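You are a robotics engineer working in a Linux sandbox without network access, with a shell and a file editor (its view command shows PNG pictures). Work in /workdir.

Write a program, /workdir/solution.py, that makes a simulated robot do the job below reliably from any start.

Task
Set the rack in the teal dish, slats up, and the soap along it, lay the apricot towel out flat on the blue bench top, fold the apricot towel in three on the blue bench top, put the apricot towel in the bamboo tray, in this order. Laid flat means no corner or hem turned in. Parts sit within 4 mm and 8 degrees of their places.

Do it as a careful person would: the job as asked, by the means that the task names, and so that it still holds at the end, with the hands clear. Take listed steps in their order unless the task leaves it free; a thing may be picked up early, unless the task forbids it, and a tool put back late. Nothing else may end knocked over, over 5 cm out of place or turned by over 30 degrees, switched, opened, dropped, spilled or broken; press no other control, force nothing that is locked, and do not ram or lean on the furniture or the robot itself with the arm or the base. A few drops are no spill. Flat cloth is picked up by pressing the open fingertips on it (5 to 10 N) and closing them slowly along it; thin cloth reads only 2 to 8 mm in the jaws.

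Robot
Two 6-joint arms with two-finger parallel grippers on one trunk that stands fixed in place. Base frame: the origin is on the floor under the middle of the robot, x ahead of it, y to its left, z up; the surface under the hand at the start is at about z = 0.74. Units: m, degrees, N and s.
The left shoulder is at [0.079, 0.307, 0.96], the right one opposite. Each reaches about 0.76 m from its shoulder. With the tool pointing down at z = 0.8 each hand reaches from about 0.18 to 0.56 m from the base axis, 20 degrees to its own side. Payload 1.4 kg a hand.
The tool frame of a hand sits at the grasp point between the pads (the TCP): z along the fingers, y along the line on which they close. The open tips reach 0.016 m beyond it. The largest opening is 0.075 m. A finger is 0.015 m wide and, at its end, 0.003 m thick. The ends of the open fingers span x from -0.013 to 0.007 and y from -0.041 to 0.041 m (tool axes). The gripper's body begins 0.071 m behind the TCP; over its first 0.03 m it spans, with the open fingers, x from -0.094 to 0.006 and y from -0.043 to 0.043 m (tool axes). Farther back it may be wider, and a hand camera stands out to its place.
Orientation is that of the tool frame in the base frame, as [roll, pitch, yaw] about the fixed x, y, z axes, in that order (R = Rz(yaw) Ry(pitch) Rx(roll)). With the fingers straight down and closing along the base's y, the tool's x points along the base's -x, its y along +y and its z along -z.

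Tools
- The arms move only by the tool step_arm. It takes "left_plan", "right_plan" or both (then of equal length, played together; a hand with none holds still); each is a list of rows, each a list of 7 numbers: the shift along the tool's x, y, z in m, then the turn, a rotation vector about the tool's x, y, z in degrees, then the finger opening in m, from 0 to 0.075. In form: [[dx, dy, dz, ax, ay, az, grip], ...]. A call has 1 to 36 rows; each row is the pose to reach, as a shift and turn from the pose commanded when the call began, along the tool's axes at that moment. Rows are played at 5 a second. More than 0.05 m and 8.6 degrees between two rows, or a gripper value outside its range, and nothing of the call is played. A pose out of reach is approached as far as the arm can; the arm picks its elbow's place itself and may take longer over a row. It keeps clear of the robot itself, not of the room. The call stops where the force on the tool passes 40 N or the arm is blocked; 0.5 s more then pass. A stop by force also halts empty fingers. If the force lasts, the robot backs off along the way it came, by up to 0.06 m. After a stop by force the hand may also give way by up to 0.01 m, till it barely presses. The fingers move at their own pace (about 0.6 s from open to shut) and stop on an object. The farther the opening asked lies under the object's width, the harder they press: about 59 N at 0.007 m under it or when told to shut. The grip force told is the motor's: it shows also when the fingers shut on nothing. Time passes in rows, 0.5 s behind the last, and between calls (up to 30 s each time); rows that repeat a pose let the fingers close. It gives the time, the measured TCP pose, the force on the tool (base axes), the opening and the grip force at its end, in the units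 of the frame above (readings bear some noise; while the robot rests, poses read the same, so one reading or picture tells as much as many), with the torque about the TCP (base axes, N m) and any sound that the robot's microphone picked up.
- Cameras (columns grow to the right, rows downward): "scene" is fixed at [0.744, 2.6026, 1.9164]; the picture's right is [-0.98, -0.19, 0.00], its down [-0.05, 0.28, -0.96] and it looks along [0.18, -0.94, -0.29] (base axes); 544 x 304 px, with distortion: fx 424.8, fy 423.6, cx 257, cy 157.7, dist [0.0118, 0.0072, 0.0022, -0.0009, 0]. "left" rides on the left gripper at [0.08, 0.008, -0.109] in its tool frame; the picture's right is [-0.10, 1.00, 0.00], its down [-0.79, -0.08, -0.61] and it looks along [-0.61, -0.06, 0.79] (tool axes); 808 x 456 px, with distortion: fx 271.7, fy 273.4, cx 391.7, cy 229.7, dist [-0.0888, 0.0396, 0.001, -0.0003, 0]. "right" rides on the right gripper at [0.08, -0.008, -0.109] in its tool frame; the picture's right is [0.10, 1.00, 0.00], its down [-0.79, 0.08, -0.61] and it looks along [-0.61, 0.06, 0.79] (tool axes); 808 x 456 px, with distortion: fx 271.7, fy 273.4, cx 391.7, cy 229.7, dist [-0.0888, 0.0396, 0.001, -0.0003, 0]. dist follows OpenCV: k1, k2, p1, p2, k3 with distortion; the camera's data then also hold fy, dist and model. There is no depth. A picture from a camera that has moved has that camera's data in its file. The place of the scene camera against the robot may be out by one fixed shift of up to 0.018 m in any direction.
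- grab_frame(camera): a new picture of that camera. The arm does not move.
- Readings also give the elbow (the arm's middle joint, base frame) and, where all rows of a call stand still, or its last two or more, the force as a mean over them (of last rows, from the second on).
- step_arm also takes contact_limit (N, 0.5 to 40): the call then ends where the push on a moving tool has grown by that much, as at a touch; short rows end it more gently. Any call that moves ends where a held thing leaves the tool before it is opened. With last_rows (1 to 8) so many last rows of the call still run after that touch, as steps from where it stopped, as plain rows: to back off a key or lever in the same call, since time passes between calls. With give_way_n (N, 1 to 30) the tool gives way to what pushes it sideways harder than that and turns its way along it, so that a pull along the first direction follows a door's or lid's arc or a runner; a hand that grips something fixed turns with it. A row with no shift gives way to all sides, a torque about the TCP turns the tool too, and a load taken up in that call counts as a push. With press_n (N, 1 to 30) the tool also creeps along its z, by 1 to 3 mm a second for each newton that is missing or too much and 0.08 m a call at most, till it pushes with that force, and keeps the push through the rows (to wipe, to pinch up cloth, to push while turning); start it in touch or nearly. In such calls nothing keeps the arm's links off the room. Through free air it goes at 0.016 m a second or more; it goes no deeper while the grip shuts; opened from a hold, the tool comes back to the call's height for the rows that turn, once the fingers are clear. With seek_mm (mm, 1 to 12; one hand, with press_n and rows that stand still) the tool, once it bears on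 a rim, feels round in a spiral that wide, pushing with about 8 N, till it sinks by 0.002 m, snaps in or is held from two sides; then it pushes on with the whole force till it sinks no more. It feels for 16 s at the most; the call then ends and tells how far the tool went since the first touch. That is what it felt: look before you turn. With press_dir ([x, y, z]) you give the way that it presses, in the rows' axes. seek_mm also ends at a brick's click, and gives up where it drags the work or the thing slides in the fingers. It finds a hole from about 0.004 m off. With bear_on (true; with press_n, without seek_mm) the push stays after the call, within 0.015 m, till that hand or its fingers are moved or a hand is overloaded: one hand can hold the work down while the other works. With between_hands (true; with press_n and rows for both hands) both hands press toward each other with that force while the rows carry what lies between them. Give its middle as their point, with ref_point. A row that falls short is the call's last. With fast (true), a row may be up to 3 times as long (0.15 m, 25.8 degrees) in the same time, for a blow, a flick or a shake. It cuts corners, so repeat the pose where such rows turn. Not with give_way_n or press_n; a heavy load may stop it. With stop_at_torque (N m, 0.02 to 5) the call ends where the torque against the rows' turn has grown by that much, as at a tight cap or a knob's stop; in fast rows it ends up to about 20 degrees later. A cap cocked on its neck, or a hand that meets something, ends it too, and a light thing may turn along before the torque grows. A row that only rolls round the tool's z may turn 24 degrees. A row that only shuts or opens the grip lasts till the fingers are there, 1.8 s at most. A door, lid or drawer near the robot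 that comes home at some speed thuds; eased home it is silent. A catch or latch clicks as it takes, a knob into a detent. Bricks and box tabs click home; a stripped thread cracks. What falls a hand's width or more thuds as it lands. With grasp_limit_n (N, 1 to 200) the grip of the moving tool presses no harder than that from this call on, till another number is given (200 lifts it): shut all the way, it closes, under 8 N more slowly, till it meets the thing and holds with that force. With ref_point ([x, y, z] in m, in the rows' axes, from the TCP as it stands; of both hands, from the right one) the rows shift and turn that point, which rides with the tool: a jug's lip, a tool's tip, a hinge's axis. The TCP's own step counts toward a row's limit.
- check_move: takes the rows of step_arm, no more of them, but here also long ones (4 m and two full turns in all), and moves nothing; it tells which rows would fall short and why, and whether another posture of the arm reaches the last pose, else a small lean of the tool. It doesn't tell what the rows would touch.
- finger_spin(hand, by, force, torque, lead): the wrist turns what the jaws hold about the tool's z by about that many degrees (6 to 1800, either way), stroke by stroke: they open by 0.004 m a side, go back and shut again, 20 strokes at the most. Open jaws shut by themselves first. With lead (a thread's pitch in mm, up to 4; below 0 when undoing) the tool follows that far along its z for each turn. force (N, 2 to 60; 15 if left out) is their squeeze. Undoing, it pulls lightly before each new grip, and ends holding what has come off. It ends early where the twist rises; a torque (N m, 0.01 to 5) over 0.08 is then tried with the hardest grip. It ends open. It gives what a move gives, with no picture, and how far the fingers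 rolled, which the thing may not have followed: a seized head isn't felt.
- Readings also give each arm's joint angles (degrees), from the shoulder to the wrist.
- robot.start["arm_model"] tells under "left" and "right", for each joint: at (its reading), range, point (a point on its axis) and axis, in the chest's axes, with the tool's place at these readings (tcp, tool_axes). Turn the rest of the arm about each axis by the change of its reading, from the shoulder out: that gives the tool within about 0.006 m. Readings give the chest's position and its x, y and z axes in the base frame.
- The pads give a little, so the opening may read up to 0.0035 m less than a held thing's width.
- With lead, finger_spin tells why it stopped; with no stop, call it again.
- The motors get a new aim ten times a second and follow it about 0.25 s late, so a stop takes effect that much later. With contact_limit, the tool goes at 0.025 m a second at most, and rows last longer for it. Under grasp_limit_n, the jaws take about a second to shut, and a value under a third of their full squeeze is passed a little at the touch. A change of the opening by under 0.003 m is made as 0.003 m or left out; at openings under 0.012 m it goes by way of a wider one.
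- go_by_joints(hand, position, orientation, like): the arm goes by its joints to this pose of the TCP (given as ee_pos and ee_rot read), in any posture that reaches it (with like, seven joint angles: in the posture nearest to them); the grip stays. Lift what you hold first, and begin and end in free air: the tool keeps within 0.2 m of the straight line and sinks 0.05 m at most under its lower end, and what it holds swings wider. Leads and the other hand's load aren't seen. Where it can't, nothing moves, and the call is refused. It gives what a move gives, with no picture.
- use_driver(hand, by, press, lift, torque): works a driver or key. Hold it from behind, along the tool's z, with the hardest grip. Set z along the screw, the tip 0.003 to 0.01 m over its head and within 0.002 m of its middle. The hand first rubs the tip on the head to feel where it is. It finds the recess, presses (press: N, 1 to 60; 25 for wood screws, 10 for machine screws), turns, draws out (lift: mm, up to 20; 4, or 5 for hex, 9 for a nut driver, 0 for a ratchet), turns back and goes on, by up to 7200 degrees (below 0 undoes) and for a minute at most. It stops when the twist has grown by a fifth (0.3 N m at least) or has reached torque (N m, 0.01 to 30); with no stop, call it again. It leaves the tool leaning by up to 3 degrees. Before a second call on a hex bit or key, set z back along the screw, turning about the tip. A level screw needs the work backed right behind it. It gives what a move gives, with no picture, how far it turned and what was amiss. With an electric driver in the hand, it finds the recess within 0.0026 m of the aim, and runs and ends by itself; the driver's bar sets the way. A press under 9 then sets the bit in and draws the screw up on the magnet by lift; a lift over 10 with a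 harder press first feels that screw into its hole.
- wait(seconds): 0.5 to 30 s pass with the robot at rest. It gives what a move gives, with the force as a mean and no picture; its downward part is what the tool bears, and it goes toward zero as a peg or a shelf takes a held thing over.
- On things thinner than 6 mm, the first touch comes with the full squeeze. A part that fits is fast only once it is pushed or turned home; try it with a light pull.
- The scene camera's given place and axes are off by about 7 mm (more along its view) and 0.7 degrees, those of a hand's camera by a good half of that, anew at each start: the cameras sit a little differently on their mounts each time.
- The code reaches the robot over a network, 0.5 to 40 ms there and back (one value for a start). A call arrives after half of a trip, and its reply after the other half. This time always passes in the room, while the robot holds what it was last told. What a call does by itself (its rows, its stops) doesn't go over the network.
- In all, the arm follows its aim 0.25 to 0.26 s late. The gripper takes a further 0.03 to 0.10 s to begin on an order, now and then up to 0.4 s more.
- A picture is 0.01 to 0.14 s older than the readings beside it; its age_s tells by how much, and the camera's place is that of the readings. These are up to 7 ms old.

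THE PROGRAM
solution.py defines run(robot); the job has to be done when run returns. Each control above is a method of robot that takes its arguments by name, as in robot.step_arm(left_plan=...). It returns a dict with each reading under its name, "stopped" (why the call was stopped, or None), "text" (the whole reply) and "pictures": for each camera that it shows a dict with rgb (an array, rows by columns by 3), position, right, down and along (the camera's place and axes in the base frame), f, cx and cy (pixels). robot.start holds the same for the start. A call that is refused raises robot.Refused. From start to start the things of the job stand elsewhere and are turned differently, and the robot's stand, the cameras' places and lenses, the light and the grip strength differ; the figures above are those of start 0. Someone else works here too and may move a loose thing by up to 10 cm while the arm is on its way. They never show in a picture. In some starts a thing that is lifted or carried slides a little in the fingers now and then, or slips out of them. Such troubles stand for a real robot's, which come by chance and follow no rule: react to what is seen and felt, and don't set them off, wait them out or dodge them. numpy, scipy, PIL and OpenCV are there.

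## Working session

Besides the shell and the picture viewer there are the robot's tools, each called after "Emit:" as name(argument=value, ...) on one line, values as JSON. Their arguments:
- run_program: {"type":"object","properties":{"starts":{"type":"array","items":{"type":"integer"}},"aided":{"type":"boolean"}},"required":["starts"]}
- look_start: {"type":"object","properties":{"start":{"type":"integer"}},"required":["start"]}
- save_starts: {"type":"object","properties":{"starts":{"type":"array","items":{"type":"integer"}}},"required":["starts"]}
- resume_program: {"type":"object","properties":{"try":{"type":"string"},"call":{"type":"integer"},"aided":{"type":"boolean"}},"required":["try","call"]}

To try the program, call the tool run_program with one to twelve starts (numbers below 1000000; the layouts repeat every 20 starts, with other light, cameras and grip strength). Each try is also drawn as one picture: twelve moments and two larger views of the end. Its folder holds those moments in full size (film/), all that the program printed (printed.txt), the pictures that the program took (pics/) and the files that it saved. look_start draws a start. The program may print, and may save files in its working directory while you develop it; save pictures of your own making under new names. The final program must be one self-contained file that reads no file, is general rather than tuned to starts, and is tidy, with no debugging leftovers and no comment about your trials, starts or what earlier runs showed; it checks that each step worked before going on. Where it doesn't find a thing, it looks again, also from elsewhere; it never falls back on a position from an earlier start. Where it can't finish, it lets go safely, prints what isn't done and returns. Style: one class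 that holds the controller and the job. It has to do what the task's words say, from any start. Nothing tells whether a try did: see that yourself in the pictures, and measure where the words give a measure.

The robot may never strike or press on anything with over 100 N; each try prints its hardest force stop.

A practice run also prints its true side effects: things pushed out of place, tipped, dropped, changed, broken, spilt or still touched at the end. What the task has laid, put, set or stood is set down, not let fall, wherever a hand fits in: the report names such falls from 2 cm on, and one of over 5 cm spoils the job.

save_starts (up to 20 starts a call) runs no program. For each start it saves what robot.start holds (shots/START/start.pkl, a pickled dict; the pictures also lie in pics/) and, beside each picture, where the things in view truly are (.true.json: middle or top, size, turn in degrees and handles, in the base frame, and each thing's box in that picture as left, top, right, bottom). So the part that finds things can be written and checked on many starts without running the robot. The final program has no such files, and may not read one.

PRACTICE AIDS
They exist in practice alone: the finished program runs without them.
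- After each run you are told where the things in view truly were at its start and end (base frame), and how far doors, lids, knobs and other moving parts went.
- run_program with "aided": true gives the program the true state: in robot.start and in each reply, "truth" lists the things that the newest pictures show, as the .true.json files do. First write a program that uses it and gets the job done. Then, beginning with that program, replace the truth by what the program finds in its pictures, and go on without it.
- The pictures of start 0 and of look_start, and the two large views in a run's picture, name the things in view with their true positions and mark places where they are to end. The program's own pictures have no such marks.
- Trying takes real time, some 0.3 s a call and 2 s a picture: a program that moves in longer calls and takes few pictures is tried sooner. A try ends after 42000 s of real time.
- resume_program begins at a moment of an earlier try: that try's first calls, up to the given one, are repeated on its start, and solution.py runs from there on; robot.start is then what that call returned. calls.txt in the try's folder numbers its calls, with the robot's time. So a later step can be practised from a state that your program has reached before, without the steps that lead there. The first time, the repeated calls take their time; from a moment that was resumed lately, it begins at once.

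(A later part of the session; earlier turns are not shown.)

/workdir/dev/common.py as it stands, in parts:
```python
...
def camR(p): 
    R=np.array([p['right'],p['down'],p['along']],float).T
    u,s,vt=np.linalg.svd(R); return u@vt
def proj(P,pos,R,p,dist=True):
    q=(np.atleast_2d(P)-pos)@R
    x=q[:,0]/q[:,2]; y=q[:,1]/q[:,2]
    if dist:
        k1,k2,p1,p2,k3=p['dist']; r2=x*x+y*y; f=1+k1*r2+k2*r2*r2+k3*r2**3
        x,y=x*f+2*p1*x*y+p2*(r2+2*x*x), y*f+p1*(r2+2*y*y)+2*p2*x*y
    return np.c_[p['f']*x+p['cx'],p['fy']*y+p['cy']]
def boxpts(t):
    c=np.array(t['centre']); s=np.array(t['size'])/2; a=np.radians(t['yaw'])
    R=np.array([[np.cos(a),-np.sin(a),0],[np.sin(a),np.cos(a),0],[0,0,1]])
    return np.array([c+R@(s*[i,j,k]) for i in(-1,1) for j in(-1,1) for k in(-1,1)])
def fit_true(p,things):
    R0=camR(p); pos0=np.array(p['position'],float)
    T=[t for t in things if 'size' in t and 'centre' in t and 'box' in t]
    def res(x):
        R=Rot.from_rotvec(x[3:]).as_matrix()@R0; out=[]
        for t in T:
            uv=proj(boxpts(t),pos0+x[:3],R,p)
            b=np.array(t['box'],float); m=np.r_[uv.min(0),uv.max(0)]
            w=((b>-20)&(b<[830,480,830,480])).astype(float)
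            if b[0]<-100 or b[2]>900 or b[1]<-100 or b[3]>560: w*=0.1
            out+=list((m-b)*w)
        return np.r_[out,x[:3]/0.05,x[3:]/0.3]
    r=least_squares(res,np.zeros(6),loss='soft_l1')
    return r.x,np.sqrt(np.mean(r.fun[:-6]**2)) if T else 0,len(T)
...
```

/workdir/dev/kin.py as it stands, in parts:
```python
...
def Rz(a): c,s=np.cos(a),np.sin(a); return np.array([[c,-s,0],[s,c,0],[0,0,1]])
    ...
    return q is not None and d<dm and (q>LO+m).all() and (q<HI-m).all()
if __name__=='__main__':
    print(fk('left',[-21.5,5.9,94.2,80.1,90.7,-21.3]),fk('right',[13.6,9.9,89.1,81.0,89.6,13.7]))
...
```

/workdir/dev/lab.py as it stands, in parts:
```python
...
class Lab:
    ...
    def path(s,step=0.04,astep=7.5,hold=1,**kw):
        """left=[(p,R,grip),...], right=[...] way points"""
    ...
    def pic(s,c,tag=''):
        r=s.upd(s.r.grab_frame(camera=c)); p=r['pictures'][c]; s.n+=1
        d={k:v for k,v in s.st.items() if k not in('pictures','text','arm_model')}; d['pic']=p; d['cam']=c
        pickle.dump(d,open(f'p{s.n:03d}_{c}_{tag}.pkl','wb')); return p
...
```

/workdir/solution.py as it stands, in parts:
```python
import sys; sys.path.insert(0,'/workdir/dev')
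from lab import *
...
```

View /tmp/z.png

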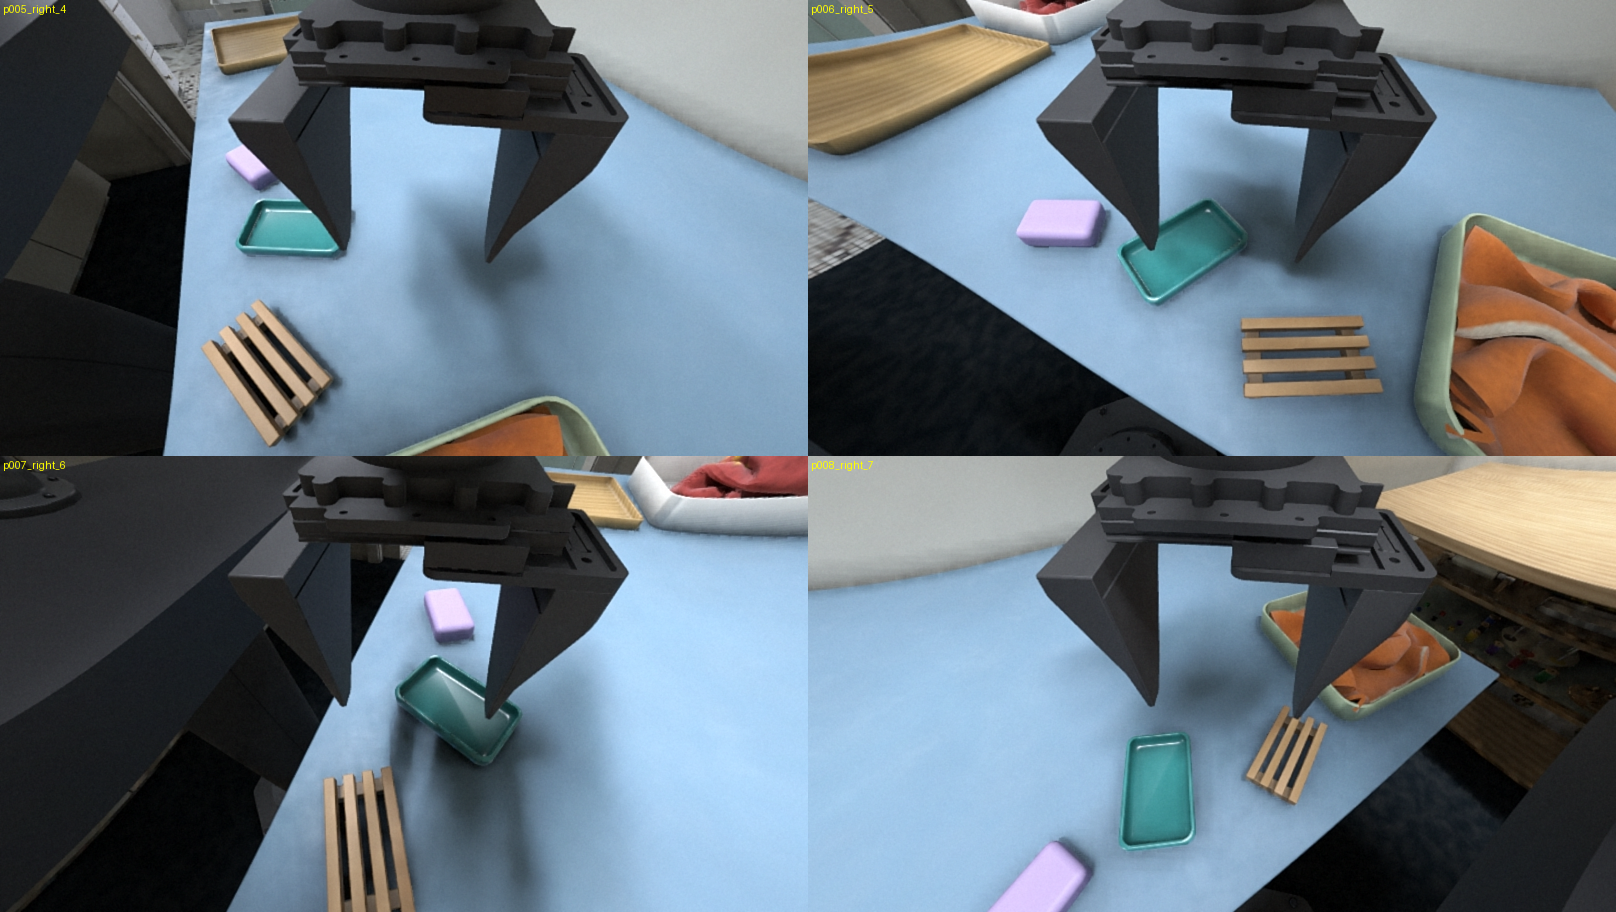

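```bash
cd /workdir/dev; cat > /tmp/t.py <<'E'
import sys; sys.path.insert(0,'/workdir/dev')
from common import *
import matplotlib
E
python3 /tmp/t.py; cat > /tmp/t.py <<'E'
import sys; sys.path.insert(0,'/workdir/dev')
from common import *
from PIL import Image
import glob
def chroma(rgb):
    f=np.log(cv2.GaussianBlur(rgb.astype('f4'),(0,0),0.8)+8); return f[...,0]-f[...,1],f[...,2]-f[...,1],f[...,1]
S=250; out=np.zeros((2,600,700,3))
for s in range(20):
    d=pickle.load(open(f'/workdir/shots/{s}/start.pkl','rb'))
    line=''
    for c in ['right','left']:
        p=d['pictures'][c]; th=json.load(open(f'/workdir/shots/{s}/pics/000_{c}.true.json'))['things']
        a,b,l=chroma(p['rgb'])
        m=(b-a>0.12)&(l>np.log(70))&(a>-0.6)&(a<0.1)
        a0,b0=np.median(a[m]),np.median(b[m])
        line+=' %s a0 %.2f b0 %.2f L %d sat %.2f sd %.3f %.3f|'%(c,a0,b0,np.exp(np.median(l[m])),(p['rgb'][m].max(1)>250).mean(),a[m].std(),b[m].std())
        x,_,_=fit_true(p,th); R=Rot.from_rotvec(x[3:]).as_matrix()@camR(p); pos=p['position']+x[:3]
        cols={'dish':(0,255,200),'rack':(255,255,0),'guest soap':(255,0,255),'apricot':(255,80,0),'bamboo':(255,255,255)}
        def put(mask,col,k=0):
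            u=((a[mask]-a0+1.4)*S).astype(int).clip(0,699); v=((0.5-(b[mask]-b0))*S).astype(int).clip(0,599); out[k,v,u]=col
        put(m&(np.random.rand(*m.shape)<.05),(80,80,255),1)
        put(~m&(np.random.rand(*m.shape)<.05)&(l>np.log(60)),(150,150,150),1)
        for t in th:
            for k,col in cols.items():
                if k in t['name']:
                    if k=='apricot': t=dict(t,size=[.15,.15,0],yaw=0)
                    t2=dict(t,size=np.array(t['size'])*[.7,.7,0.3]); uv=proj(boxpts(t2),pos,R,p)
                    if np.abs(uv).max()>2000: continue
                    mk=np.zeros(m.shape,'u1'); cv2.fillConvexPoly(mk,cv2.convexHull(uv.astype('i4')),1)
                    put((mk>0)&(l>np.log(60))&(np.random.rand(*m.shape)<(300/max(1,mk.sum()))),col)
    print(s,line)
im=np.hstack(out).astype('u1')
for k in range(2):
    cv2.line(im,(700*k+350,0),(700*k+350,600),(90,90,90)); cv2.line(im,(0,125),(1400,125),(90,90,90))
Image.fromarray(im).save('/tmp/z.png')
E
python3 /tmp/t.py
```

```text
0  right a0 -0.16 b0 0.06 L 181 sat 0.00 sd 0.035 0.018| left a0 -0.20 b0 0.09 L 218 sat 0.21 sd 0.036 0.021|
1  right a0 -0.17 b0 0.07 L 171 sat 0.00 sd 0.040 0.017| left a0 -0.12 b0 0.03 L 177 sat 0.00 sd 0.040 0.013|
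2  right a0 -0.18 b0 0.10 L 160 sat 0.00 sd 0.052 0.022| left a0 -0.17 b0 0.08 L 172 sat 0.00 sd 0.044 0.018|
3  right a0 -0.29 b0 0.15 L 154 sat 0.00 sd 0.062 0.042| left a0 -0.10 b0 0.03 L 139 sat 0.00 sd 0.083 0.025|
4  right a0 -0.07 b0 0.06 L 175 sat 0.00 sd 0.079 0.024| left a0 -0.14 b0 0.07 L 188 sat 0.00 sd 0.048 0.017|
5  right a0 -0.20 b0 0.13 L 169 sat 0.01 sd 0.047 0.023| left a0 -0.22 b0 0.13 L 194 sat 0.01 sd 0.037 0.024|
6  right a0 -0.14 b0 0.07 L 199 sat 0.00 sd 0.035 0.014| left a0 -0.15 b0 0.09 L 197 sat 0.05 sd 0.046 0.018|
7  right a0 -0.11 b0 0.04 L 182 sat 0.00 sd 0.041 0.014| left a0 -0.15 b0 0.06 L 208 sat 0.01 sd 0.036 0.014|
8  right a0 -0.18 b0 0.11 L 188 sat 0.00 sd 0.051 0.025| left a0 -0.15 b0 0.08 L 216 sat 0.06 sd 0.048 0.019|
9  right a0 -0.14 b0 0.01 L 192 sat 0.00 sd 0.042 0.014| left a0 -0.11 b0 0.05 L 185 sat 0.00 sd 0.043 0.011|
10  right a0 -0.15 b0 0.07 L 171 sat 0.00 sd 0.035 0.016| left a0 -0.15 b0 0.06 L 167 sat 0.00 sd 0.034 0.011|
11  right a0 -0.11 b0 0.03 L 169 sat 0.00 sd 0.046 0.016| left a0 -0.15 b0 0.05 L 204 sat 0.00 sd 0.039 0.015|
12  right a0 -0.21 b0 0.15 L 183 sat 0.01 sd 0.046 0.023| left a0 -0.19 b0 0.14 L 168 sat 0.00 sd 0.042 0.019|
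13  right a0 -0.19 b0 0.08 L 179 sat 0.15 sd 0.039 0.027| left a0 -0.15 b0 0.06 L 162 sat 0.00 sd 0.034 0.013|
14  right a0 -0.14 b0 0.04 L 178 sat 0.00 sd 0.046 0.017| left a0 -0.51 b0 -0.10 L 163 sat 0.00 sd 0.174 0.046|
15  right a0 -0.16 b0 0.03 L 159 sat 0.00 sd 0.030 0.013| left a0 -0.17 b0 0.06 L 179 sat 0.00 sd 0.030 0.014|
16  right a0 -0.16 b0 0.05 L 206 sat 0.00 sd 0.051 0.019| left a0 -0.20 b0 0.05 L 198 sat 0.03 sd 0.041 0.017|
17  right a0 -0.18 b0 0.11 L 185 sat 0.00 sd 0.041 0.020| left a0 -0.14 b0 0.06 L 170 sat 0.00 sd 0.038 0.013|
18  right a0 -0.13 b0 0.01 L 189 sat 0.00 sd 0.039 0.013| left a0 -0.16 b0 0.04 L 152 sat 0.00 sd 0.035 0.014|
19  right a0 -0.14 b0 0.02 L 192 sat 0.00 sd 0.035 0.014| left a0 -0.14 b0 0.05 L 185 sat 0.00 sd 0.041 0.014|Traceback (most recent call last):
  File "/tmp/t.py", line 3, in <module>
    import matplotlib
ModuleNotFoundError: No module named 'matplotlib'
```

View /tmp/z.png

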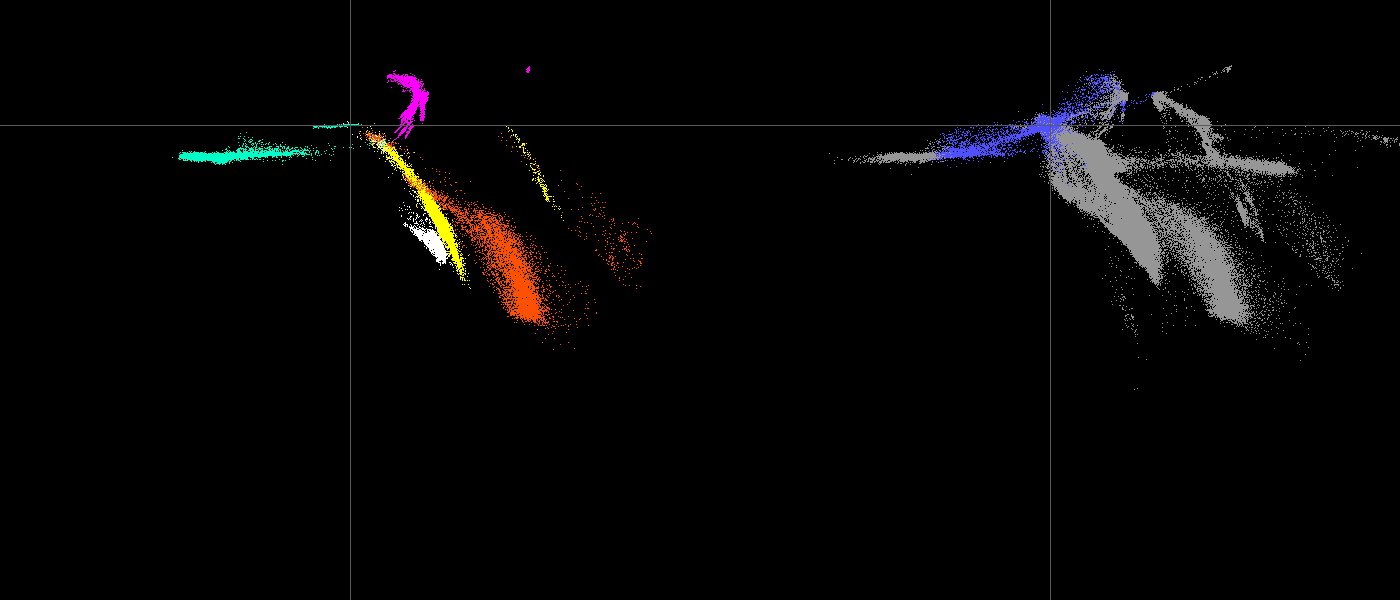

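```bash
cd /workdir/dev; cat > /tmp/t.py <<'E'
import sys; sys.path.insert(0,'/workdir/dev')
from common import *
from PIL import Image
import glob
tiles=[]
for s,i in [(3,1),(9,14),(11,1),(11,16),(12,9),(3,10)]:
    f=sorted(glob.glob(f'/workdir/runs/004_start{s}/p*.pkl'))[i-1]; d=pickle.load(open(f,'rb')); p=d['pic']; rgb=p['rgb']
    g=np.log(cv2.GaussianBlur(rgb.astype('f4'),(0,0),0.8)+8); a,b,l=g[...,0]-g[...,1],g[...,2]-g[...,1],g[...,1]
    m=(b-a>0.12)&(l>np.log(70))&(a>-0.4)&(a<0.1); a0,b0=np.median(a[m]),np.median(b[m])
    v=np.dstack([(a-a0)*500+128,(l-np.median(l[m]))*100+150,(b-b0)*500+128]).clip(0,255).astype('u1')
    tiles.append(cv2.resize(np.vstack([rgb[::-1,::-1],v[::-1,::-1]]),None,fx=.66,fy=.66,interpolation=cv2.INTER_AREA))
Image.fromarray(np.vstack([np.hstack(tiles[:3]),np.hstack(tiles[3:])])).save('/tmp/z.png')
E
python3 /tmp/t.py
```

```text
(no output)
```

View /tmp/z.png

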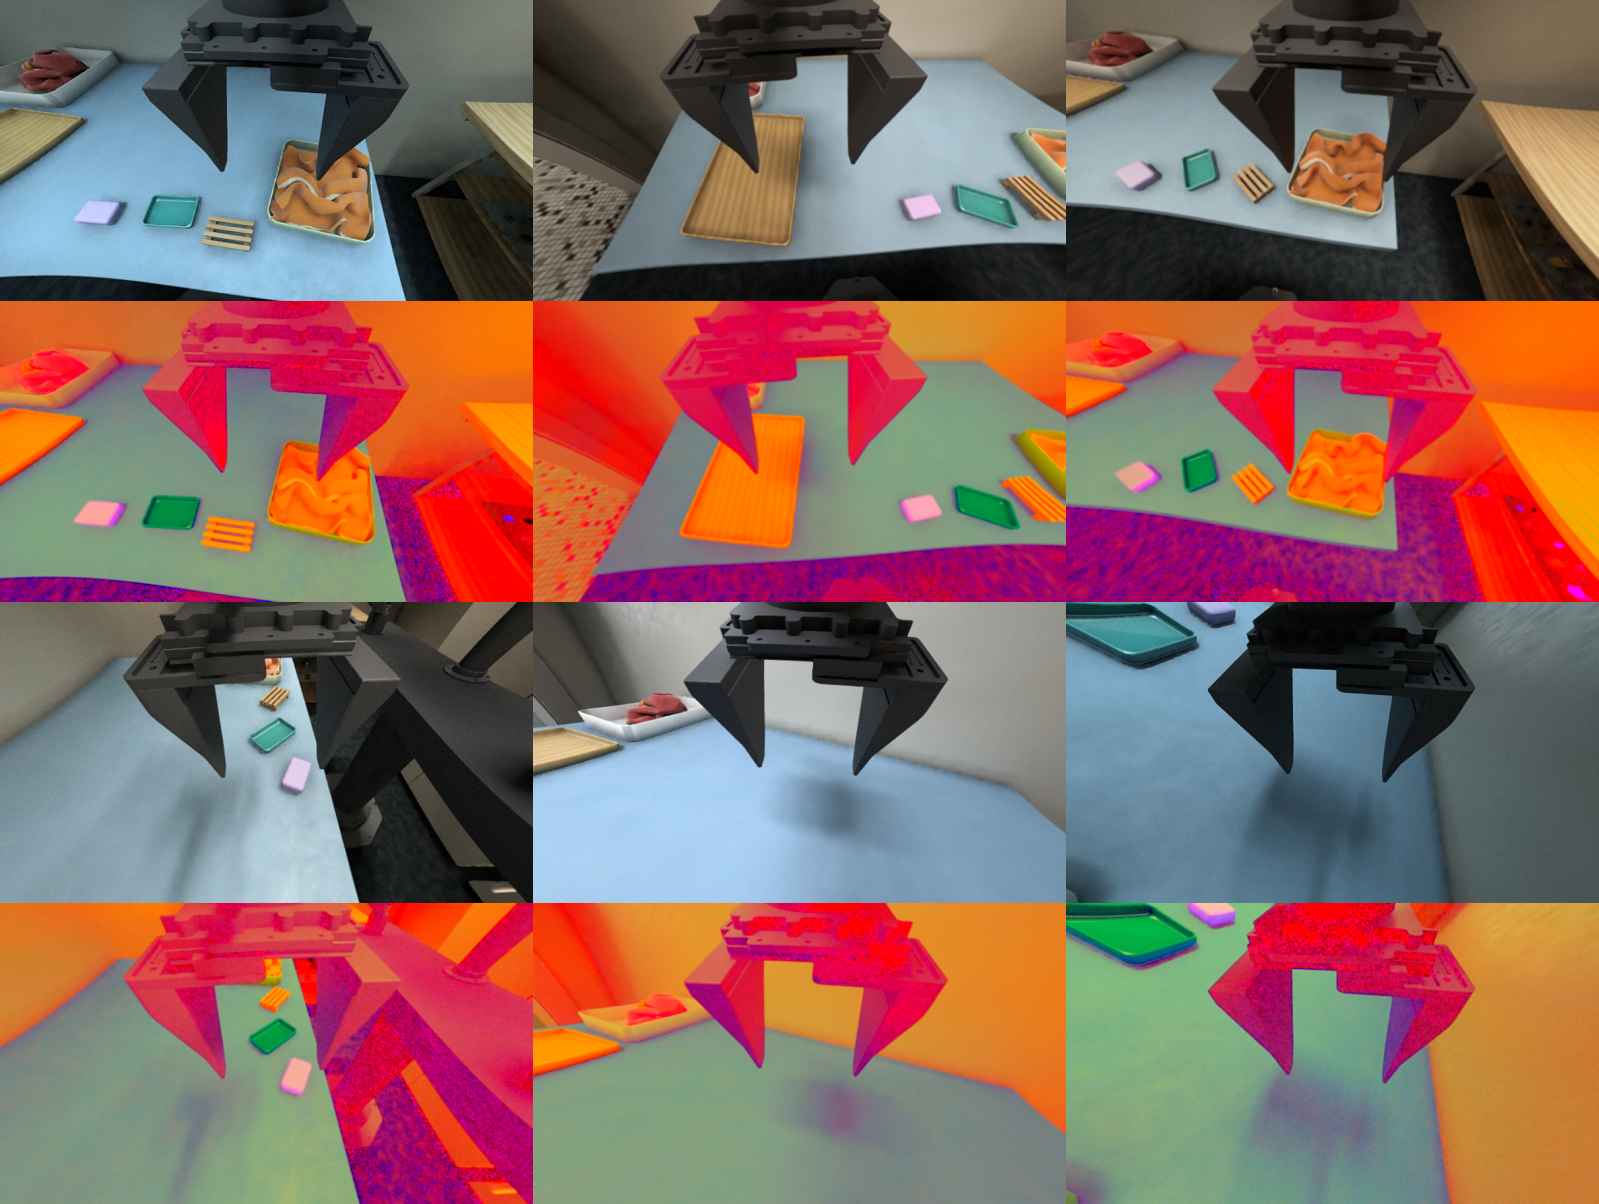

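```bash
cd /workdir/dev; cat > study.py <<'E'
from common import *
from kin import *
import glob,sys
def rays(p,uv):
    K=np.array([[p['f'],0,p['cx']],[0,p['fy'],p['cy']],[0,0,1.]])
    q=cv2.undistortPointsIter(np.asarray(uv,'f8').reshape(-1,1,2),K,np.array(p['dist'],float),None,None,(3,30,1e-7)).reshape(-1,2)
    return np.c_[q,np.ones(len(q))]
def samp(img,uv): return cv2.remap(img,uv[...,0].astype('f4'),uv[...,1].astype('f4'),cv2.INTER_LINEAR,borderMode=cv2.BORDER_REPLICATE)
def rr(l,w,r,z):
    a=np.radians(np.arange(0,91,22.5)); o=[]
    for k,(i,j) in enumerate([(1,1),(-1,1),(-1,-1),(1,-1)]):
        o.append(np.c_[i*(l/2-r)+r*np.cos(a+k*np.pi/2),j*(w/2-r)+r*np.sin(a+k*np.pi/2),np.full(5,z)])
    return np.vstack(o)
def box(l,w,z0,z1): return np.array([[i*l/2,j*w/2,z] for i in(-1,1) for j in(-1,1) for z in(z0,z1)])
SH=dict(bt=.025,dr=.010,dt=.004,dl=.104,dw=.064,sr=.006,sl=.07,sw=.044,rt=.006,rl=.07,rw=.048,tr=.015,tt=.005,tl=.33,tw=.21)
def shapes(S):
    f=S['sr']; soap=[]
    for a in np.radians([0,30,60,90]):
        k=f*(1-np.cos(a)); 
        for z in(.024-f+f*np.sin(a),f-f*np.sin(a)): soap.append(rr(S['sl']-2*k,S['sw']-2*k,max(f-k,1e-4),z))
    return dict(bench=box(.69,1.186,-S['bt'],0),dish=np.vstack([rr(S['dl'],S['dw'],S['dr'],.016),rr(S['dl']-2*S['dt'],S['dw']-2*S['dt'],S['dr'],0)]),
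      soap=np.vstack(soap),rack=np.vstack([box(.09,.05,.022-S['rt'],.022),box(S['rl'],S['rw'],0,.01)]),
      tray=np.vstack([rr(S['tl'],S['tw'],S['tr'],.02),rr(S['tl']-2*S['tt'],S['tw']-2*S['tt'],S['tr'],0)]))
def place(V,o): return V@Rz(o[2]).T+[o[0],o[1],.74]
class View:
    def __init__(s,d,obj):
        s.p=p=d['pic']; s.h=d['cam']; s.q=np.array(d[s.h+'_joint angles'])[[0,1,3,4,5,6]]; s.R0=camR(p); s.p0=np.array(p['position'],float)
        s.tcp=np.array(d[s.h+'_ee_pos']); s.Rt=Rot.from_euler('xyz',d[s.h+'_ee_rot'],degrees=True).as_matrix()
        s.img=cv2.GaussianBlur(p['rgb'].astype('f4'),(0,0),0.8); g=np.log(s.img+8); a,b,l=g[...,0]-g[...,1],g[...,2]-g[...,1],g[...,1]
        m=(b-a>0.08)&(l>np.log(80))&(a>-0.35)&(a<0.1); s.a=a-np.median(a[m]); s.b=b-np.median(b[m]); s.l=l-np.median(l[m])
        a,b,l=s.a,s.b,s.l
        s.m=dict(bench=(a<.09)&(a>-.15)&(abs(b)<.09)&(l>-.9),dish=(a<-.2)&(b<-.03)&(l>-1.6),soap=(a>.12)&(b>-.04)&(l>-.6),wood=(a>.2)&(b<-.2)&(a+.35*b<.32)&(l>-1.2))
        s.dark=l<-.75
        s.pts={}
        s.pts['bench']=s.edge(s.biggest(s.m['bench'],True),None)
        V=shapes(SH)
        for k,mk in(('dish','dish'),('soap','soap'),('rack','wood'),('tray','wood')):
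            P=place(V[k],obj[k]); c=(P-s.p0)@s.R0
            if (c[:,2]<.3*np.hypot(c[:,0],c[:,1])).any(): continue
            uv=proj(P,s.p0,s.R0,p); roi=np.zeros(l.shape,'u1'); cv2.fillConvexPoly(roi,cv2.convexHull(uv.astype('i4')),1)
            m=cv2.morphologyEx(s.m[mk].astype('u1'),cv2.MORPH_OPEN,np.ones((2,2)))
            mc=cv2.morphologyEx(m,cv2.MORPH_CLOSE,np.ones((5,5)))
            n,lab,st,_=cv2.connectedComponentsWithStats(mc); cnt=np.bincount(lab[roi>0],minlength=n); cnt[0]=0
            good=[i for i in range(1,n) if cnt[i]>.3*st[i,4] and st[i,4]>40]
            if not good: continue
            s.pts[k]=s.edge(np.isin(lab,good).astype('u1'),s.m['bench'],True)
    def biggest(s,m,many):
        m=cv2.morphologyEx(m.astype('u1'),cv2.MORPH_OPEN,np.ones((3,3))); n,lab,st,_=cv2.connectedComponentsWithStats(m)
        return np.isin(lab,[i for i in range(1,n) if st[i,4]>1500]).astype('u1')
    def edge(s,m,outside,hull=False):
        cs,_=cv2.findContours(m,cv2.RETR_EXTERNAL,cv2.CHAIN_APPROX_NONE); uv=np.vstack(cs)[:,0].astype(float)
        if hull:
            H=cv2.convexHull(uv.astype('f4')); uv=uv[[cv2.pointPolygonTest(H,tuple(u),True)<1.2 for u in uv]]
            m=np.zeros_like(m); cv2.fillConvexPoly(m,H.astype('i4'),1)
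        uv=uv[::3 if hull else 6]; uv=uv[(uv>4).all(1)&(uv<[803,451]).all(1)]
        if len(uv)<3: return np.zeros((0,3))
        g=cv2.GaussianBlur(m.astype('f4'),(0,0),2); n=-np.c_[samp(cv2.Sobel(g,-1,1,0),uv[None])[0],samp(cv2.Sobel(g,-1,0,1),uv[None])[0]]; n/=np.linalg.norm(n,axis=1)[:,None]+1e-9
        t=np.arange(-4,4.01,.5); Q=uv[:,None]+n[:,None]*t[None,:,None]
        if hull:
            L=samp(s.img,Q); L=L/L.sum(2,keepdims=True)
        else: L=samp(s.img,Q)
        d=L[:,-3:].mean(1)-L[:,2:5].mean(1); pr=np.einsum('ntc,nc->nt',L,d); gr=np.maximum(pr[:,2:]-pr[:,:-2],0)
        gr=np.maximum(gr-.5*gr.max(1,keepdims=True),0); off=(gr*t[1:-1]).sum(1)/(gr.sum(1)+1e-12)
        keep=np.abs(off)<2.8
        if outside is not None: keep&=samp(outside.astype('f4'),(uv+n*5)[None])[0]>.5
        uv=(uv+n*off[:,None])[keep]
        return rays(s.p,uv) if len(uv) else np.zeros((0,3))
def match(v,k,P,pos,R,gate):
    r=v.pts[k]
    if k=='bench':
        c=pos; lo=P.min(0);hi=P.max(0)
        zn=0 if c[0]<lo[0] else 1; zr=0 if c[1]<lo[1] else 1; zl=0 if c[1]>hi[1] else 1
        E=np.array([(0+zn,2+zn),(0+zr,4+zr),(2+zl,6+zl),(5,7)])
        A=(P[E[:,0]]-pos)@R;B=(P[E[:,1]]-pos)@R;n=np.cross(A,B);n/=np.linalg.norm(n[:,:2],axis=1)[:,None]
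        d=np.abs(r@n.T)*272
        for e in range(4):
            nn=np.cross(A[e],B[e]); d[(np.cross(A[e],r)@nn<0)|(np.cross(r,B[e])@nn<0),e]=999
        j=d.argmin(1); ok_=d.min(1)<gate
        return r[ok_],E[j[ok_]]
    c=(P-pos)@R; x=c[:,:2]/c[:,2:]; i=cv2.convexHull(x.astype('f4'),returnPoints=False)[:,0]; E=np.c_[i,np.roll(i,-1)]
    t=x[E[:,1]]-x[E[:,0]]; ln=np.linalg.norm(t,axis=1); E=E[ln>1e-3];t=t[ln>1e-3]/ln[ln>1e-3,None]; n=np.c_[t[:,1],-t[:,0]]
    d=(r[:,:2]@n.T-(n*x[E[:,0]]).sum(1))*272; j=d.argmax(1); ok_=np.abs(d.max(1))<gate
    return r[ok_],E[j[ok_]]
def resid(r,E,P,pos,R):
    n=np.cross((P[E[:,0]]-pos)@R,(P[E[:,1]]-pos)@R); return (n*r).sum(1)/np.hypot(n[:,0],n[:,1])*272
def load(s,run='004'):
    th={}
    fs=sorted(glob.glob(f'/workdir/runs/{run}_start{s}/p*.pkl')); D=[pickle.load(open(f,'rb')) for f in fs]
    for d in D:
        for t in d['truth']: th[t['name']]=t
    g=lambda n:[*th[n]['centre'][:2],np.radians(th[n]['yaw'])]
    obj=dict(bench=[*th['blue bench top']['top'][:2],0],dish=g('teal soap dish'),soap=g('lavender guest soap'),rack=g('slatted soap rack'),tray=[*th['guest tray']['top'][:2],np.radians(th['guest tray']['yaw']+90)])
    return [View(d,obj) for d in D],obj
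def free(v,obj,S=SH):
    V=shapes(S); x=np.zeros(6)
    pose=lambda x:(v.tcp+x[:3]+Rot.from_rotvec(x[3:]).apply(v.p0-v.tcp),Rot.from_rotvec(x[3:]).as_matrix()@v.R0)
    for gate in(45,30,20,10,5,3,3):
        M=[]
        for k in v.pts:
            if len(v.pts[k]) and not(k=='bench' and gate>40): P=place(V[k],obj[k]); M.append((k,*match(v,k,P,*pose(x),gate),P))
        f=lambda x:np.concatenate([resid(r,E,P,*pose(x)) for k,r,E,P in M]+[x[:3]/.008*gate/3,x[3:]/.08*gate/3])
        sol=least_squares(f,x,loss='cauchy',f_scale=gate/4); x=sol.x
    v.x=x; v.M=M; v.pose=pose(x); J=sol.jac; v.cov=np.linalg.inv(J.T@J)
    return {k:(len(r),round(float(np.sqrt(np.mean(resid(r,E,P,*v.pose)**2))),2)) for k,r,E,P in M if len(r)}
if __name__=='__main__':
    for s in map(int,sys.argv[1:]):
        vs,obj=load(s)
        for v in vs:
            st=free(v,obj); print(v.h[0],v.q.round(0),(v.x[:3]*1e3).round(1),np.degrees(v.x[3:]).round(1),' '.join('%s %d %.1f'%(k[0],*a) for k,a in st.items()))
E
python3 study.py 12
```

```text
r [ 9. 10. 89. 81. 90.  9.] [ 0.8 -3.  -6.2] [-1.   0.3  0.3] b 140 0.4 d 31 1.4 s 34 1.2 r 32 1.4 t 14 0.7
r [32.  4. 91. 76. 90.  2.] [-1.5 -3.4 -4.6] [-1.8 -0.1 -0.2] b 137 1.1 d 40 1.6 s 35 1.3 r 46 0.9 t 76 1.4
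r [ 28.   1.  92.  59. 103. -46.] [ -8.5   0.3 -12.4] [-1.2 -1.1 -0.2] b 122 0.6 d 34 1.4 s 23 1.6 r 63 1.9 t 33 1.0
r [  6.  25.  79.  74.  90. -84.] [ 1.1 -2.2 -0.6] [-1.   0.1  0.7] b 86 0.5 d 32 1.9 s 16 0.7 r 12 1.2
r [ 27.  39.  80.  61.  90. -34.] [-3.4 -3.9 -5.3] [-1.5 -0.5 -0. ] b 102 0.4 d 30 1.9 s 12 0.6 r 35 0.7 t 35 1.7
r [40. 31. 97. 54. 90. 20.] [ 0.4 -4.8 -0.3] [-1.9 -0.   0.4] b 37 0.4 d 66 1.5 s 60 0.6 r 112 0.3 t 28 1.9
r [ 47.  27. 102.  51.  90. -52.] [-8.5 -2.5 -1.8] [-3.7 -6.5  0.7] b 56 0.3 d 10 1.9 s 17 2.4 r 94 0.3 t 12 1.4
r [ 35.  19. 100.  60.  90.  74.] [-0.6 -4.1 -0. ] [-0.9  0.6  0.9] b 54 1.1 d 104 1.0 s 31 0.9 r 72 0.4
r [22. 46. 58. 51. 92.  3.] [-192.8  -33.7    5.4] [ 2.1 -6.7  9.4] b 83 0.7
r [ 20.  46.  74.  26.  93. -81.] [ 5.  -3.8  0.4] [-1.4  1.6  0. ] b 40 0.3 d 30 0.2
r [ 5. 23. 81. 41. 84. 66.] [-1.   1.7 -5.5] [-0.8  1.2  0.2] b 77 0.3
r [  0.  -8. 125.  62.  89.   1.] [-0.8 -0.9 -1.9] [-0.6  1.  -0.1] b 134 0.9 d 42 2.0 s 32 1.5 r 51 0.9
r [ 9. 10. 90. 81. 90.  9.] [ 0.3 -4.3 -6.3] [-0.9  0.3  0.2] b 139 0.3 d 29 1.4 s 36 1.3 r 30 1.2 t 20 0.6
l [ 9.  9. 89. 81. 90.  8.] [-0.4  2.   5.8] [-1.4 -3.9 -1.4] b 55 1.4 d 72 1.5 s 47 0.7 r 46 1.1 t 98 0.8
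l [32.  5. 91. 76. 90.  2.] [-3.7 -5.6 11.8] [-2.5 -2.7 -0.7] b 63 1.2 d 61 1.1 s 53 0.4 r 42 0.6
l [ 28.   1.  92.  59. 104. -46.] [ -4.3 -17.7   7. ] [-1.7 -3.5 -1.9] b 119 0.2 d 49 1.4 s 30 0.7 r 30 1.2
l [  6.  26.  79.  74.  90. -84.] [ 5.1 -5.2  3. ] [-1.5 -4.  -1.7] b 90 0.2 d 37 1.4 s 6 1.0 r 17 1.2
l [ 32.  44.  70.  66.  90. -28.] [ 0.2 -4.7  4.2] [-2.8 -2.6 -0.8] b 59 1.2 d 38 1.9 s 78 0.5 r 28 0.6
l [44. 37. 87. 56. 90. 24.] [-4.7 -8.3  5.3] [-3.3 -2.  -0.7] b 59 1.0 d 101 0.9 s 69 0.6 r 65 1.1
l [ 52.  34.  90.  56.  90. -48.] [ -2.5 -21.   -1.4] [-3.6 -1.9 -1.4] b 91 0.2 d 38 0.8 s 35 0.8 r 38 1.2
l [41. 25. 92. 63. 90. 80.] [-8.2 -8.1  5.8] [-3.4 -2.4 -2. ] b 101 0.9 d 80 1.4 s 56 1.2 r 59 0.8 t 66 1.1
l [22. 46. 58. 51. 91.  2.] [ 0.7 -0.6  4.9] [-1.4 -3.  -1.9] b 106 0.5
l [ 20.  46.  75.  26.  93. -81.] [-3.4 -3.4 15.1] [-1.  -3.  -1.7] b 41 0.3 d 13 0.9 s 2 0.2 r 6 1.7
l [ 5. 23. 80. 42. 84. 66.] [1.6 0.5 5.1] [ 0.5 -3.7 -1.3] b 74 0.5
l [ -0.  -7. 124.  63.  89.   0.] [6.3 6.5 3.3] [-1.2 -4.  -1.5] b 201 0.7 d 45 2.0 s 19 1.1 r 23 1.6 t 57 1.4
l [ 9.  9. 90. 81. 90.  9.] [0.3 1.9 5.4] [-1.6 -3.8 -1.5] b 50 1.4 d 73 1.5 s 47 0.9 r 44 1.1 t 97 0.7
```

```bash
cd /workdir/dev; cat > study2.py <<'E'
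from study import *
import study,time
def chain(h,q):
    s=1 if h=='left' else -1
    q=np.radians(q); O=[];A=[]; R=Rz(-s*q[0]); p=np.array([.06,s*.3,.96]); O.append(p);A.append(np.array([0,0,-s*1.]))
    p=p+R@[.02,0,0]; O.append(p);A.append(R[:,1]); R=R@Ry(q[1]); p=p+R@[0,0,.264]; O.append(p);A.append(R[:,1])
    R=R@Ry(q[2]-np.pi/2); p=p+R@[.245,0,.06]; O.append(p);A.append(R[:,1])
    R=R@Ry(q[3]-np.pi/2); p=p+R@[0,0,-.074]; O.append(p);A.append(s*R[:,0])
    R=R@Rx(s*(q[4]-np.pi/2)); O.append(p);A.append(s*R[:,2]); R=R@Rz(s*q[5])
    return np.array(O),np.array(A),p+R@[-.044,0,-.1663],R@DOWN
def grav(h,q):
    O,A,p,R=chain(h,q); cs=[((O[1]+O[2])/2,1.0,1),((O[2]+O[3])/2,.9,2),(O[4],.8,3),(p+R@[-.035,0,-.1],.8,5)]
    return np.array([sum(m*A[j]@np.cross(c-O[j],[0,0,-9.81]) for c,m,l in cs if l>=j) for j in range(6)])
def campose(v,x,sag,e=None):
    dq=x[:6]+sag*v.g
    p1,R1=fk(v.h,v.q+dq); D=R1@v.Rf.T
    pos=p1+D@(v.p0-v.pf)+R1@x[6:9]*1e-3+x[12:15]*1e-3; R=D@v.R0@Rot.from_rotvec(x[9:12],degrees=True).as_matrix()
    if e is not None:
        Dr=Rot.from_rotvec(e[3:],degrees=True).as_matrix(); pos=p1+Dr@(pos-p1)+e[:3]*1e-3; R=Dr@R
    return pos,R
if __name__=='__main__':
    data={}
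    for s in(3,9,11,12):
        vs,obj=load(s)
        for v in vs: v.pf,v.Rf=fk(v.h,v.q); v.g=grav(v.h,v.q); free(v,obj)
        data[s]=(vs,obj)
    S=dict(SH); keys=list(S)
    def pack(vs,obj,S,X,sag,gate):
        V=shapes(S)
        for v in vs:
            ps=campose(v,X[v.h],sag); v.M=[(k,*match(v,k,place(V[k],obj[k]),*ps,gate)) for k in v.pts if len(v.pts[k])]
    def res(vs,obj,S,X,sag):
        V=shapes(S); P={k:place(V[k],obj[k]) for k in V}; o=[]
        for v in vs:
            ps=campose(v,X[v.h],sag); o+=[resid(m[1],m[2],P[m[0]],*ps) for m in v.M]
        return np.concatenate(o)
    sig=np.array([2]*6+[3]*3+[.4]*3+[.01]*3)
    Xs={s:{h:np.zeros(15) for h in('left','right')} for s in data}; sag=np.zeros(6)
    for it,gate in enumerate([None,15,6,4,4,4]):
        for s,(vs,obj) in data.items():
            if gate: pack(vs,obj,S,Xs[s],sag,gate)
            for h in('left','right'):
                w=[v for v in vs if v.h==h]
                Xs[s][h]=least_squares(lambda x:np.r_[res(w,obj,S,{h:x},sag),x/sig],Xs[s][h],loss='soft_l1',max_nfev=8).x
        if it>=2:
            # shapes, sag and offsets together
            hs=[(s,h) for s in data for h in('left','right')]
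            def f(y):
                S2=dict(zip(keys,y[:len(keys)]*1e-3)); sg=y[len(keys):len(keys)+6]; o=[]
                for i,(s,h) in enumerate(hs):
                    x=y[len(keys)+6+15*i:][:15]; o+=[res([v for v in data[s][0] if v.h==h],data[s][1],S2,{h:x},sg),x/sig]
                return np.concatenate(o+[(y[:len(keys)]-np.array(list(SH.values()))*1e3)/10,sg/1.])
            y0=np.r_[np.array([S[k] for k in keys])*1e3,sag,np.concatenate([Xs[s][h] for s,h in hs])]
            sol=least_squares(f,y0,loss='soft_l1',max_nfev=3,x_scale='jac'); y=sol.x
            S=dict(zip(keys,y[:len(keys)]*1e-3)); sag=y[len(keys):len(keys)+6]
            for i,(s,h) in enumerate(hs): Xs[s][h]=y[len(keys)+6+15*i:][:15]
            print(it,'med',np.median(np.abs(sol.fun)),len(sol.fun),{k:round(v*1e3,1) for k,v in S.items()},sag,flush=True)
    for s in data:
        for h in Xs[s]: print(s,h,Xs[s][h][:12].round(2))
    pickle.dump((data,Xs,S,sag),open('/tmp/fit.pkl','wb'))
E
time python3 study2.py | sed 's/np.float64//g'
```

```text
2 med 1.2031780733896524 25648 {'bt': (48.7), 'dr': (6.2), 'dt': (2.7), 'dl': (100.1), 'dw': (60.2), 'sr': (5.9), 'sl': (69.1), 'sw': (42.1), 'rt': (6.5), 'rl': (76.5), 'rw': (45.9), 'tr': (13.0), 'tt': (3.3), 'tl': (327.7), 'tw': (209.7)} [-0.      0.0372 -0.0974  0.4432  1.2888 -3.8807]
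3 med 1.0172100975676752 23874 {'bt': (43.7), 'dr': (6.2), 'dt': (2.2), 'dl': (100.2), 'dw': (59.9), 'sr': (6.3), 'sl': (69.6), 'sw': (42.7), 'rt': (6.0), 'rl': (76.2), 'rw': (45.5), 'tr': (11.3), 'tt': (1.9), 'tl': (326.5), 'tw': (207.6)} [-0.      0.0173 -0.0204  0.319   1.04   -3.6061]
4 med 0.971768888003726 23847 {'bt': (38.1), 'dr': (6.2), 'dt': (2.0), 'dl': (100.3), 'dw': (59.7), 'sr': (6.3), 'sl': (69.6), 'sw': (42.8), 'rt': (6.2), 'rl': (76.8), 'rw': (45.3), 'tr': (10.5), 'tt': (0.9), 'tl': (325.1), 'tw': (206.4)} [ 0.      0.0178 -0.0218  0.3607  0.9314 -3.5518]
5 med 0.941031242177774 23719 {'bt': (38.1), 'dr': (6.2), 'dt': (2.0), 'dl': (100.3), 'dw': (59.7), 'sr': (6.3), 'sl': (69.6), 'sw': (42.8), 'rt': (6.2), 'rl': (76.8), 'rw': (45.3), 'tr': (10.5), 'tt': (0.9), 'tl': (325.1), 'tw': (206.4)} [ 0.      0.0178 -0.0218  0.3607  0.9314 -3.5518]
3 left [-1.    0.57 -0.14  0.09 -1.83 -2.19  2.93  6.87 -0.09 -0.92 -0.69  1.03]
3 right [-0.52  0.97 -0.9   1.31 -0.16 -0.72 -4.99 -4.75 -0.33 -0.28  0.21 -0.07]
9 left [-1.53  1.36 -0.42  0.88 -1.31  0.54 -2.65 -0.64 -1.61  0.37  0.25  0.22]
9 right [-0.01 -0.91  1.29 -2.42 -0.75  0.79  6.58 -1.09 -6.18 -0.35 -0.11 -0.03]
11 left [-0.83  0.79 -0.15  2.63 -1.68  1.3  -0.34  0.29  2.84 -0.38  0.03  0.12]
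11 right [ 0.77 -0.27  0.1  -1.31  1.6  -0.72 -1.67 -0.55 -1.77 -0.45 -0.16 -0.75]
12 left [ 0.16  0.14  0.27 -4.28 -0.93 -1.2   2.31  5.08 -6.73 -0.18 -0.21  0.16]
12 right [-0.18  0.15  1.11 -0.82  0.87 -0.38 -0.42  1.81 -3.31  0.27 -0.39 -0.26]
real	1m17.681s
user	1m31.558s
sys	0m5.175s
```

```bash
cd /workdir/dev; cat > /tmp/t.py <<'E'
import sys; sys.path.insert(0,'/workdir/dev')
from study2 import *
from PIL import Image
data,Xs,S,sag=pickle.load(open('/tmp/fit.pkl','rb'))
S['bt']=.038
V=shapes(S)
for s in (12,9):
  vs,obj=data[s]; P={k:place(V[k],obj[k]) for k in V}; qp=None
  for v in vs:
    e=np.zeros(6)
    def cp(e):
        x=Xs[s][v.h].copy(); x[:6]+=e; return campose(v,x,sag)
    for gate in(8,4,3):
        M=[(k,*match(v,k,P[k],*cp(e),gate)) for k in v.pts if len(v.pts[k])]
        f=lambda e:np.concatenate([resid(m[1],m[2],P[m[0]],*cp(e))/2 for m in M]+[e/[.15,.15,.15,.5,.5,.5]])
        sol=least_squares(f,e,loss='soft_l1'); e=sol.x
    v.ps=cp(e); d=fk(v.h,v.q+e)[0]-v.pf
    if s==12 or v.h=='left': print(v.h[0],e.round(2),np.sign((v.q-qp).round(0)) if qp is not None else '',(d*1e3).round(1),'%.2f'%np.median(np.abs(sol.fun*2)),len(sol.fun))
    qp=v.q
vs,obj=data[12]; tiles=[]
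V0=shapes(SH)
for i,k in [(5,'dish'),(7,'dish'),(18,'dish'),(5,'soap'),(5,'rack'),(7,'rack'),(17,'soap'),(13,'tray')]:
    v=vs[i]; uv=proj(place(V[k],obj[k]),*v.ps,v.p); c=uv.mean(0); w=max(np.ptp(uv,axis=0))*.6; z=200/w
    M=np.array([[z,0,200-z*c[0]],[0,z,200-z*c[1]]]); im=cv2.warpAffine(v.p['rgb'],M,(400,400),flags=cv2.INTER_CUBIC)
    for VV,col in((V,(255,0,0)),):
        u=(proj(place(VV[k],obj[k]),*v.ps,v.p)-c)*z+200; cv2.polylines(im,[cv2.convexHull((u*16).astype('i4'))],True,col,1,cv2.LINE_AA,4)
    for u in (proj(v.pts[k],np.zeros(3),np.eye(3),v.p)-c)*z+200: cv2.circle(im,(int(u[0]),int(u[1])),1,(255,255,0),-1)
    tiles.append(im)
Image.fromarray(np.vstack([np.hstack(tiles[:4]),np.hstack(tiles[4:])])).save('/tmp/z.png')
E
python3 /tmp/t.py
```

```text
r [ 0.34  0.05  0.32 -0.52 -0.16  0.13]  [ 0.6  2.3 -1.7] 0.74 290
r [ 0.16 -0.06  0.19  0.15  0.16  0.23] [ 1. -1.  1. -1.  0. -1.] [-1.4 -0.3 -0.5] 0.95 371
r [ 0.19 -0.01  0.26 -0.18  0.08  0.06] [-1. -1.  1. -1.  1. -1.] [-0.4  0.9 -1.1] 1.20 303
r [ 0.28 -0.05 -0.08  0.11 -0.26 -0.15] [-1.  1. -1.  1. -1. -1.] [-0.1  2.6  0.4] 0.57 154
r [ 0.04 -0.12  0.02  0.32  0.26  0.36] [ 1.  1.  1. -1.  0.  1.] [-1.1 -0.9  1. ] 1.09 258
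r [-0.04  0.2  -0.71  0.85  0.34  0.1 ] [ 1. -1.  1. -1.  0.  1.] [ 0.9 -0.7  1.7] 0.63 326
r [ 0.91  0.19 -0.26  0.31  2.09  1.13] [ 1. -1.  1. -1.  1. -1.] [-0.  -0.2  1.4] 0.75 221
r [ 0.16  0.03  0.04 -0.2   0.21 -0.59] [-1. -1. -1.  1. -1.  1.] [-0.1  0.2 -0.5] 0.81 294
r [ 0.04 -0.02 -0.01 -0.03 -0.2  -0.33] [-1.  1. -1. -1.  1. -1.] [-0.1  0.7  0.3] 0.16 85
r [ 0.88 -0.12 -0.14  0.03 -0.22  0.49] [-1.  0.  1. -1.  1. -1.] [-2.1  9.4  1.7] 0.57 77
r [ 0.12  0.03  0.01 -0.17 -0.86 -0.27] [-1. -1.  1.  1. -1.  1.] [-0.5  3.4  0.6] 0.20 83
r [-0.02 -0.03  0.03  0.29 -0.7   0.29] [-1. -1.  1.  1.  1. -1.] [-1.3  2.2  0.3] 0.78 283
r [ 0.19 -0.01  0.31 -0.41 -0.23  0.12] [ 1.  1. -1.  1.  1.  1.] [ 0.2  1.7 -1.4] 0.75 295
l [-0.28 -0.2   0.09  0.13 -0.06 -0.24] [ 0.  0. -1.  0.  0. -1.] [-0.8  1.5  0.6] 0.53 350
l [ 0.4  -0.3   0.02  0.25  0.26  1.06] [ 1. -1.  1. -1.  0. -1.] [-2.3 -1.   1.3] 0.71 239
l [ 0.15 -0.02  0.1  -0.25  0.15  0.21] [-1. -1.  1. -1.  1. -1.] [ 0.2 -0.8 -0. ] 1.17 260
l [-0.07 -0.08  0.01  0.08  0.02 -0.32] [-1.  1. -1.  1. -1. -1.] [-0.1  0.6  0.5] 0.44 156
l [ 0.03 -0.32  0.07  0.61  0.35  0.59] [ 1.  1. -1. -1.  0.  1.] [-2.   1.7  2.5] 0.66 220
l [ 0.12  0.01 -0.16  0.34  0.14  0.9 ] [ 1. -1.  1. -1.  0.  1.] [-0.9 -0.5  0.7] 0.85 302
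l [ 0.54  0.39  0.55 -1.24 -0.1   0.77] [ 1. -1.  1.  0.  0. -1.] [-2.6 -3.5 -5.1] 0.57 232
l [-0.18 -0.03  0.25 -0.33 -0.12 -0.49] [-1. -1.  1.  1.  0.  1.] [ 0.5  0.8 -0.8] 1.04 389
l [-0.02  0.03  0.02  0.22  0.29  0.  ] [-1.  1. -1. -1.  1. -1.] [-0.6  1.3 -0.6] 0.13 112
l [-0.06 -0.11  0.    0.17  0.02 -0.22] [-1. -1.  1. -1.  1. -1.] [-0.1  0.8  0.7] 0.34 68
l [-0.02 -0.05 -0.04 -0.16  0.42 -0.25] [-1. -1.  1.  1. -1.  1.] [0.9 1.4 0.6] 0.17 80
l [-0.14 -0.1   0.1  -0.15 -0.07 -0.04] [-1. -1.  1.  1.  1. -1.] [ 0.2  0.3 -0.1] 0.78 453
l [-0.31 -0.09  0.02  0.14 -0.16 -0.23] [ 1.  1. -1.  1.  0.  1.] [-0.5  1.3  0.4] 0.44 323
l [ 0.08  0.17 -0.28  0.15  0.02  0.03] [ 0.  1. -1.  0.  0.  0.] [ 0.5 -0.4  0.4] 0.60 576
l [ 0.02 -0.47  0.04  1.01  0.28  0.09] [ 1. -1.  1. -1.  0. -1.] [-3.8  3.1  2.1] 0.39 300
l [-0.02  0.14  0.15 -0.37 -0.11 -0.18] [-1. -1.  1. -1.  1. -1.] [ 1.1 -0.7 -1.2] 0.68 178
l [ 0.17 -0.21  0.01  0.14  0.03  0.24] [-1.  1. -1.  1. -1. -1.] [-0.8 -1.   1.3] 0.72 290
l [ 0.7  -0.51 -0.05  0.88  1.06  0.41] [ 1.  1. -1.  1.  0.  1.] [-3.8  0.5  4.3] 0.64 325
l [ 0.14  0.16  0.27 -0.11  0.66  0.41] [ 1.  1.  1.  0.  0. -1.] [-0.1  1.3 -2. ] 0.81 211
l [ 0.17 -0.02 -0.12  0.14  0.33  0.12] [-1. -1.  1.  1.  0.  1.] [-0.4 -0.2  0.4] 0.67 307
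l [ 0.04 -0.07 -0.04  0.04 -0.19 -0.22] [-1.  0. -1. -1.  1. -1.] [-0.2 -0.7  0.7] 0.23 87
l [ 0.53 -0.04 -0.07 -0.02 -0.27  0.87] [-1.  0.  1. -1.  1. -1.] [-1.7 -6.   0.3] 0.44 95
l [ 0.09  0.06  0.04  0.06 -1.25 -0.2 ] [-1. -1.  1.  1. -1.  1.] [-1.6 -4.1  0.1] 0.30 77
l [ 0.05  0.6  -0.09 -0.27 -0.13  0.2 ] [-1. -1.  1.  1.  1. -1.] [ 1.2 -0.7 -1.7] 0.65 462
l [ 0.03  0.25 -0.4   0.26 -0.01  0.04] [ 1.  1. -1.  1.  1.  1.] [ 0.6 -0.3  0.6] 0.58 568
```

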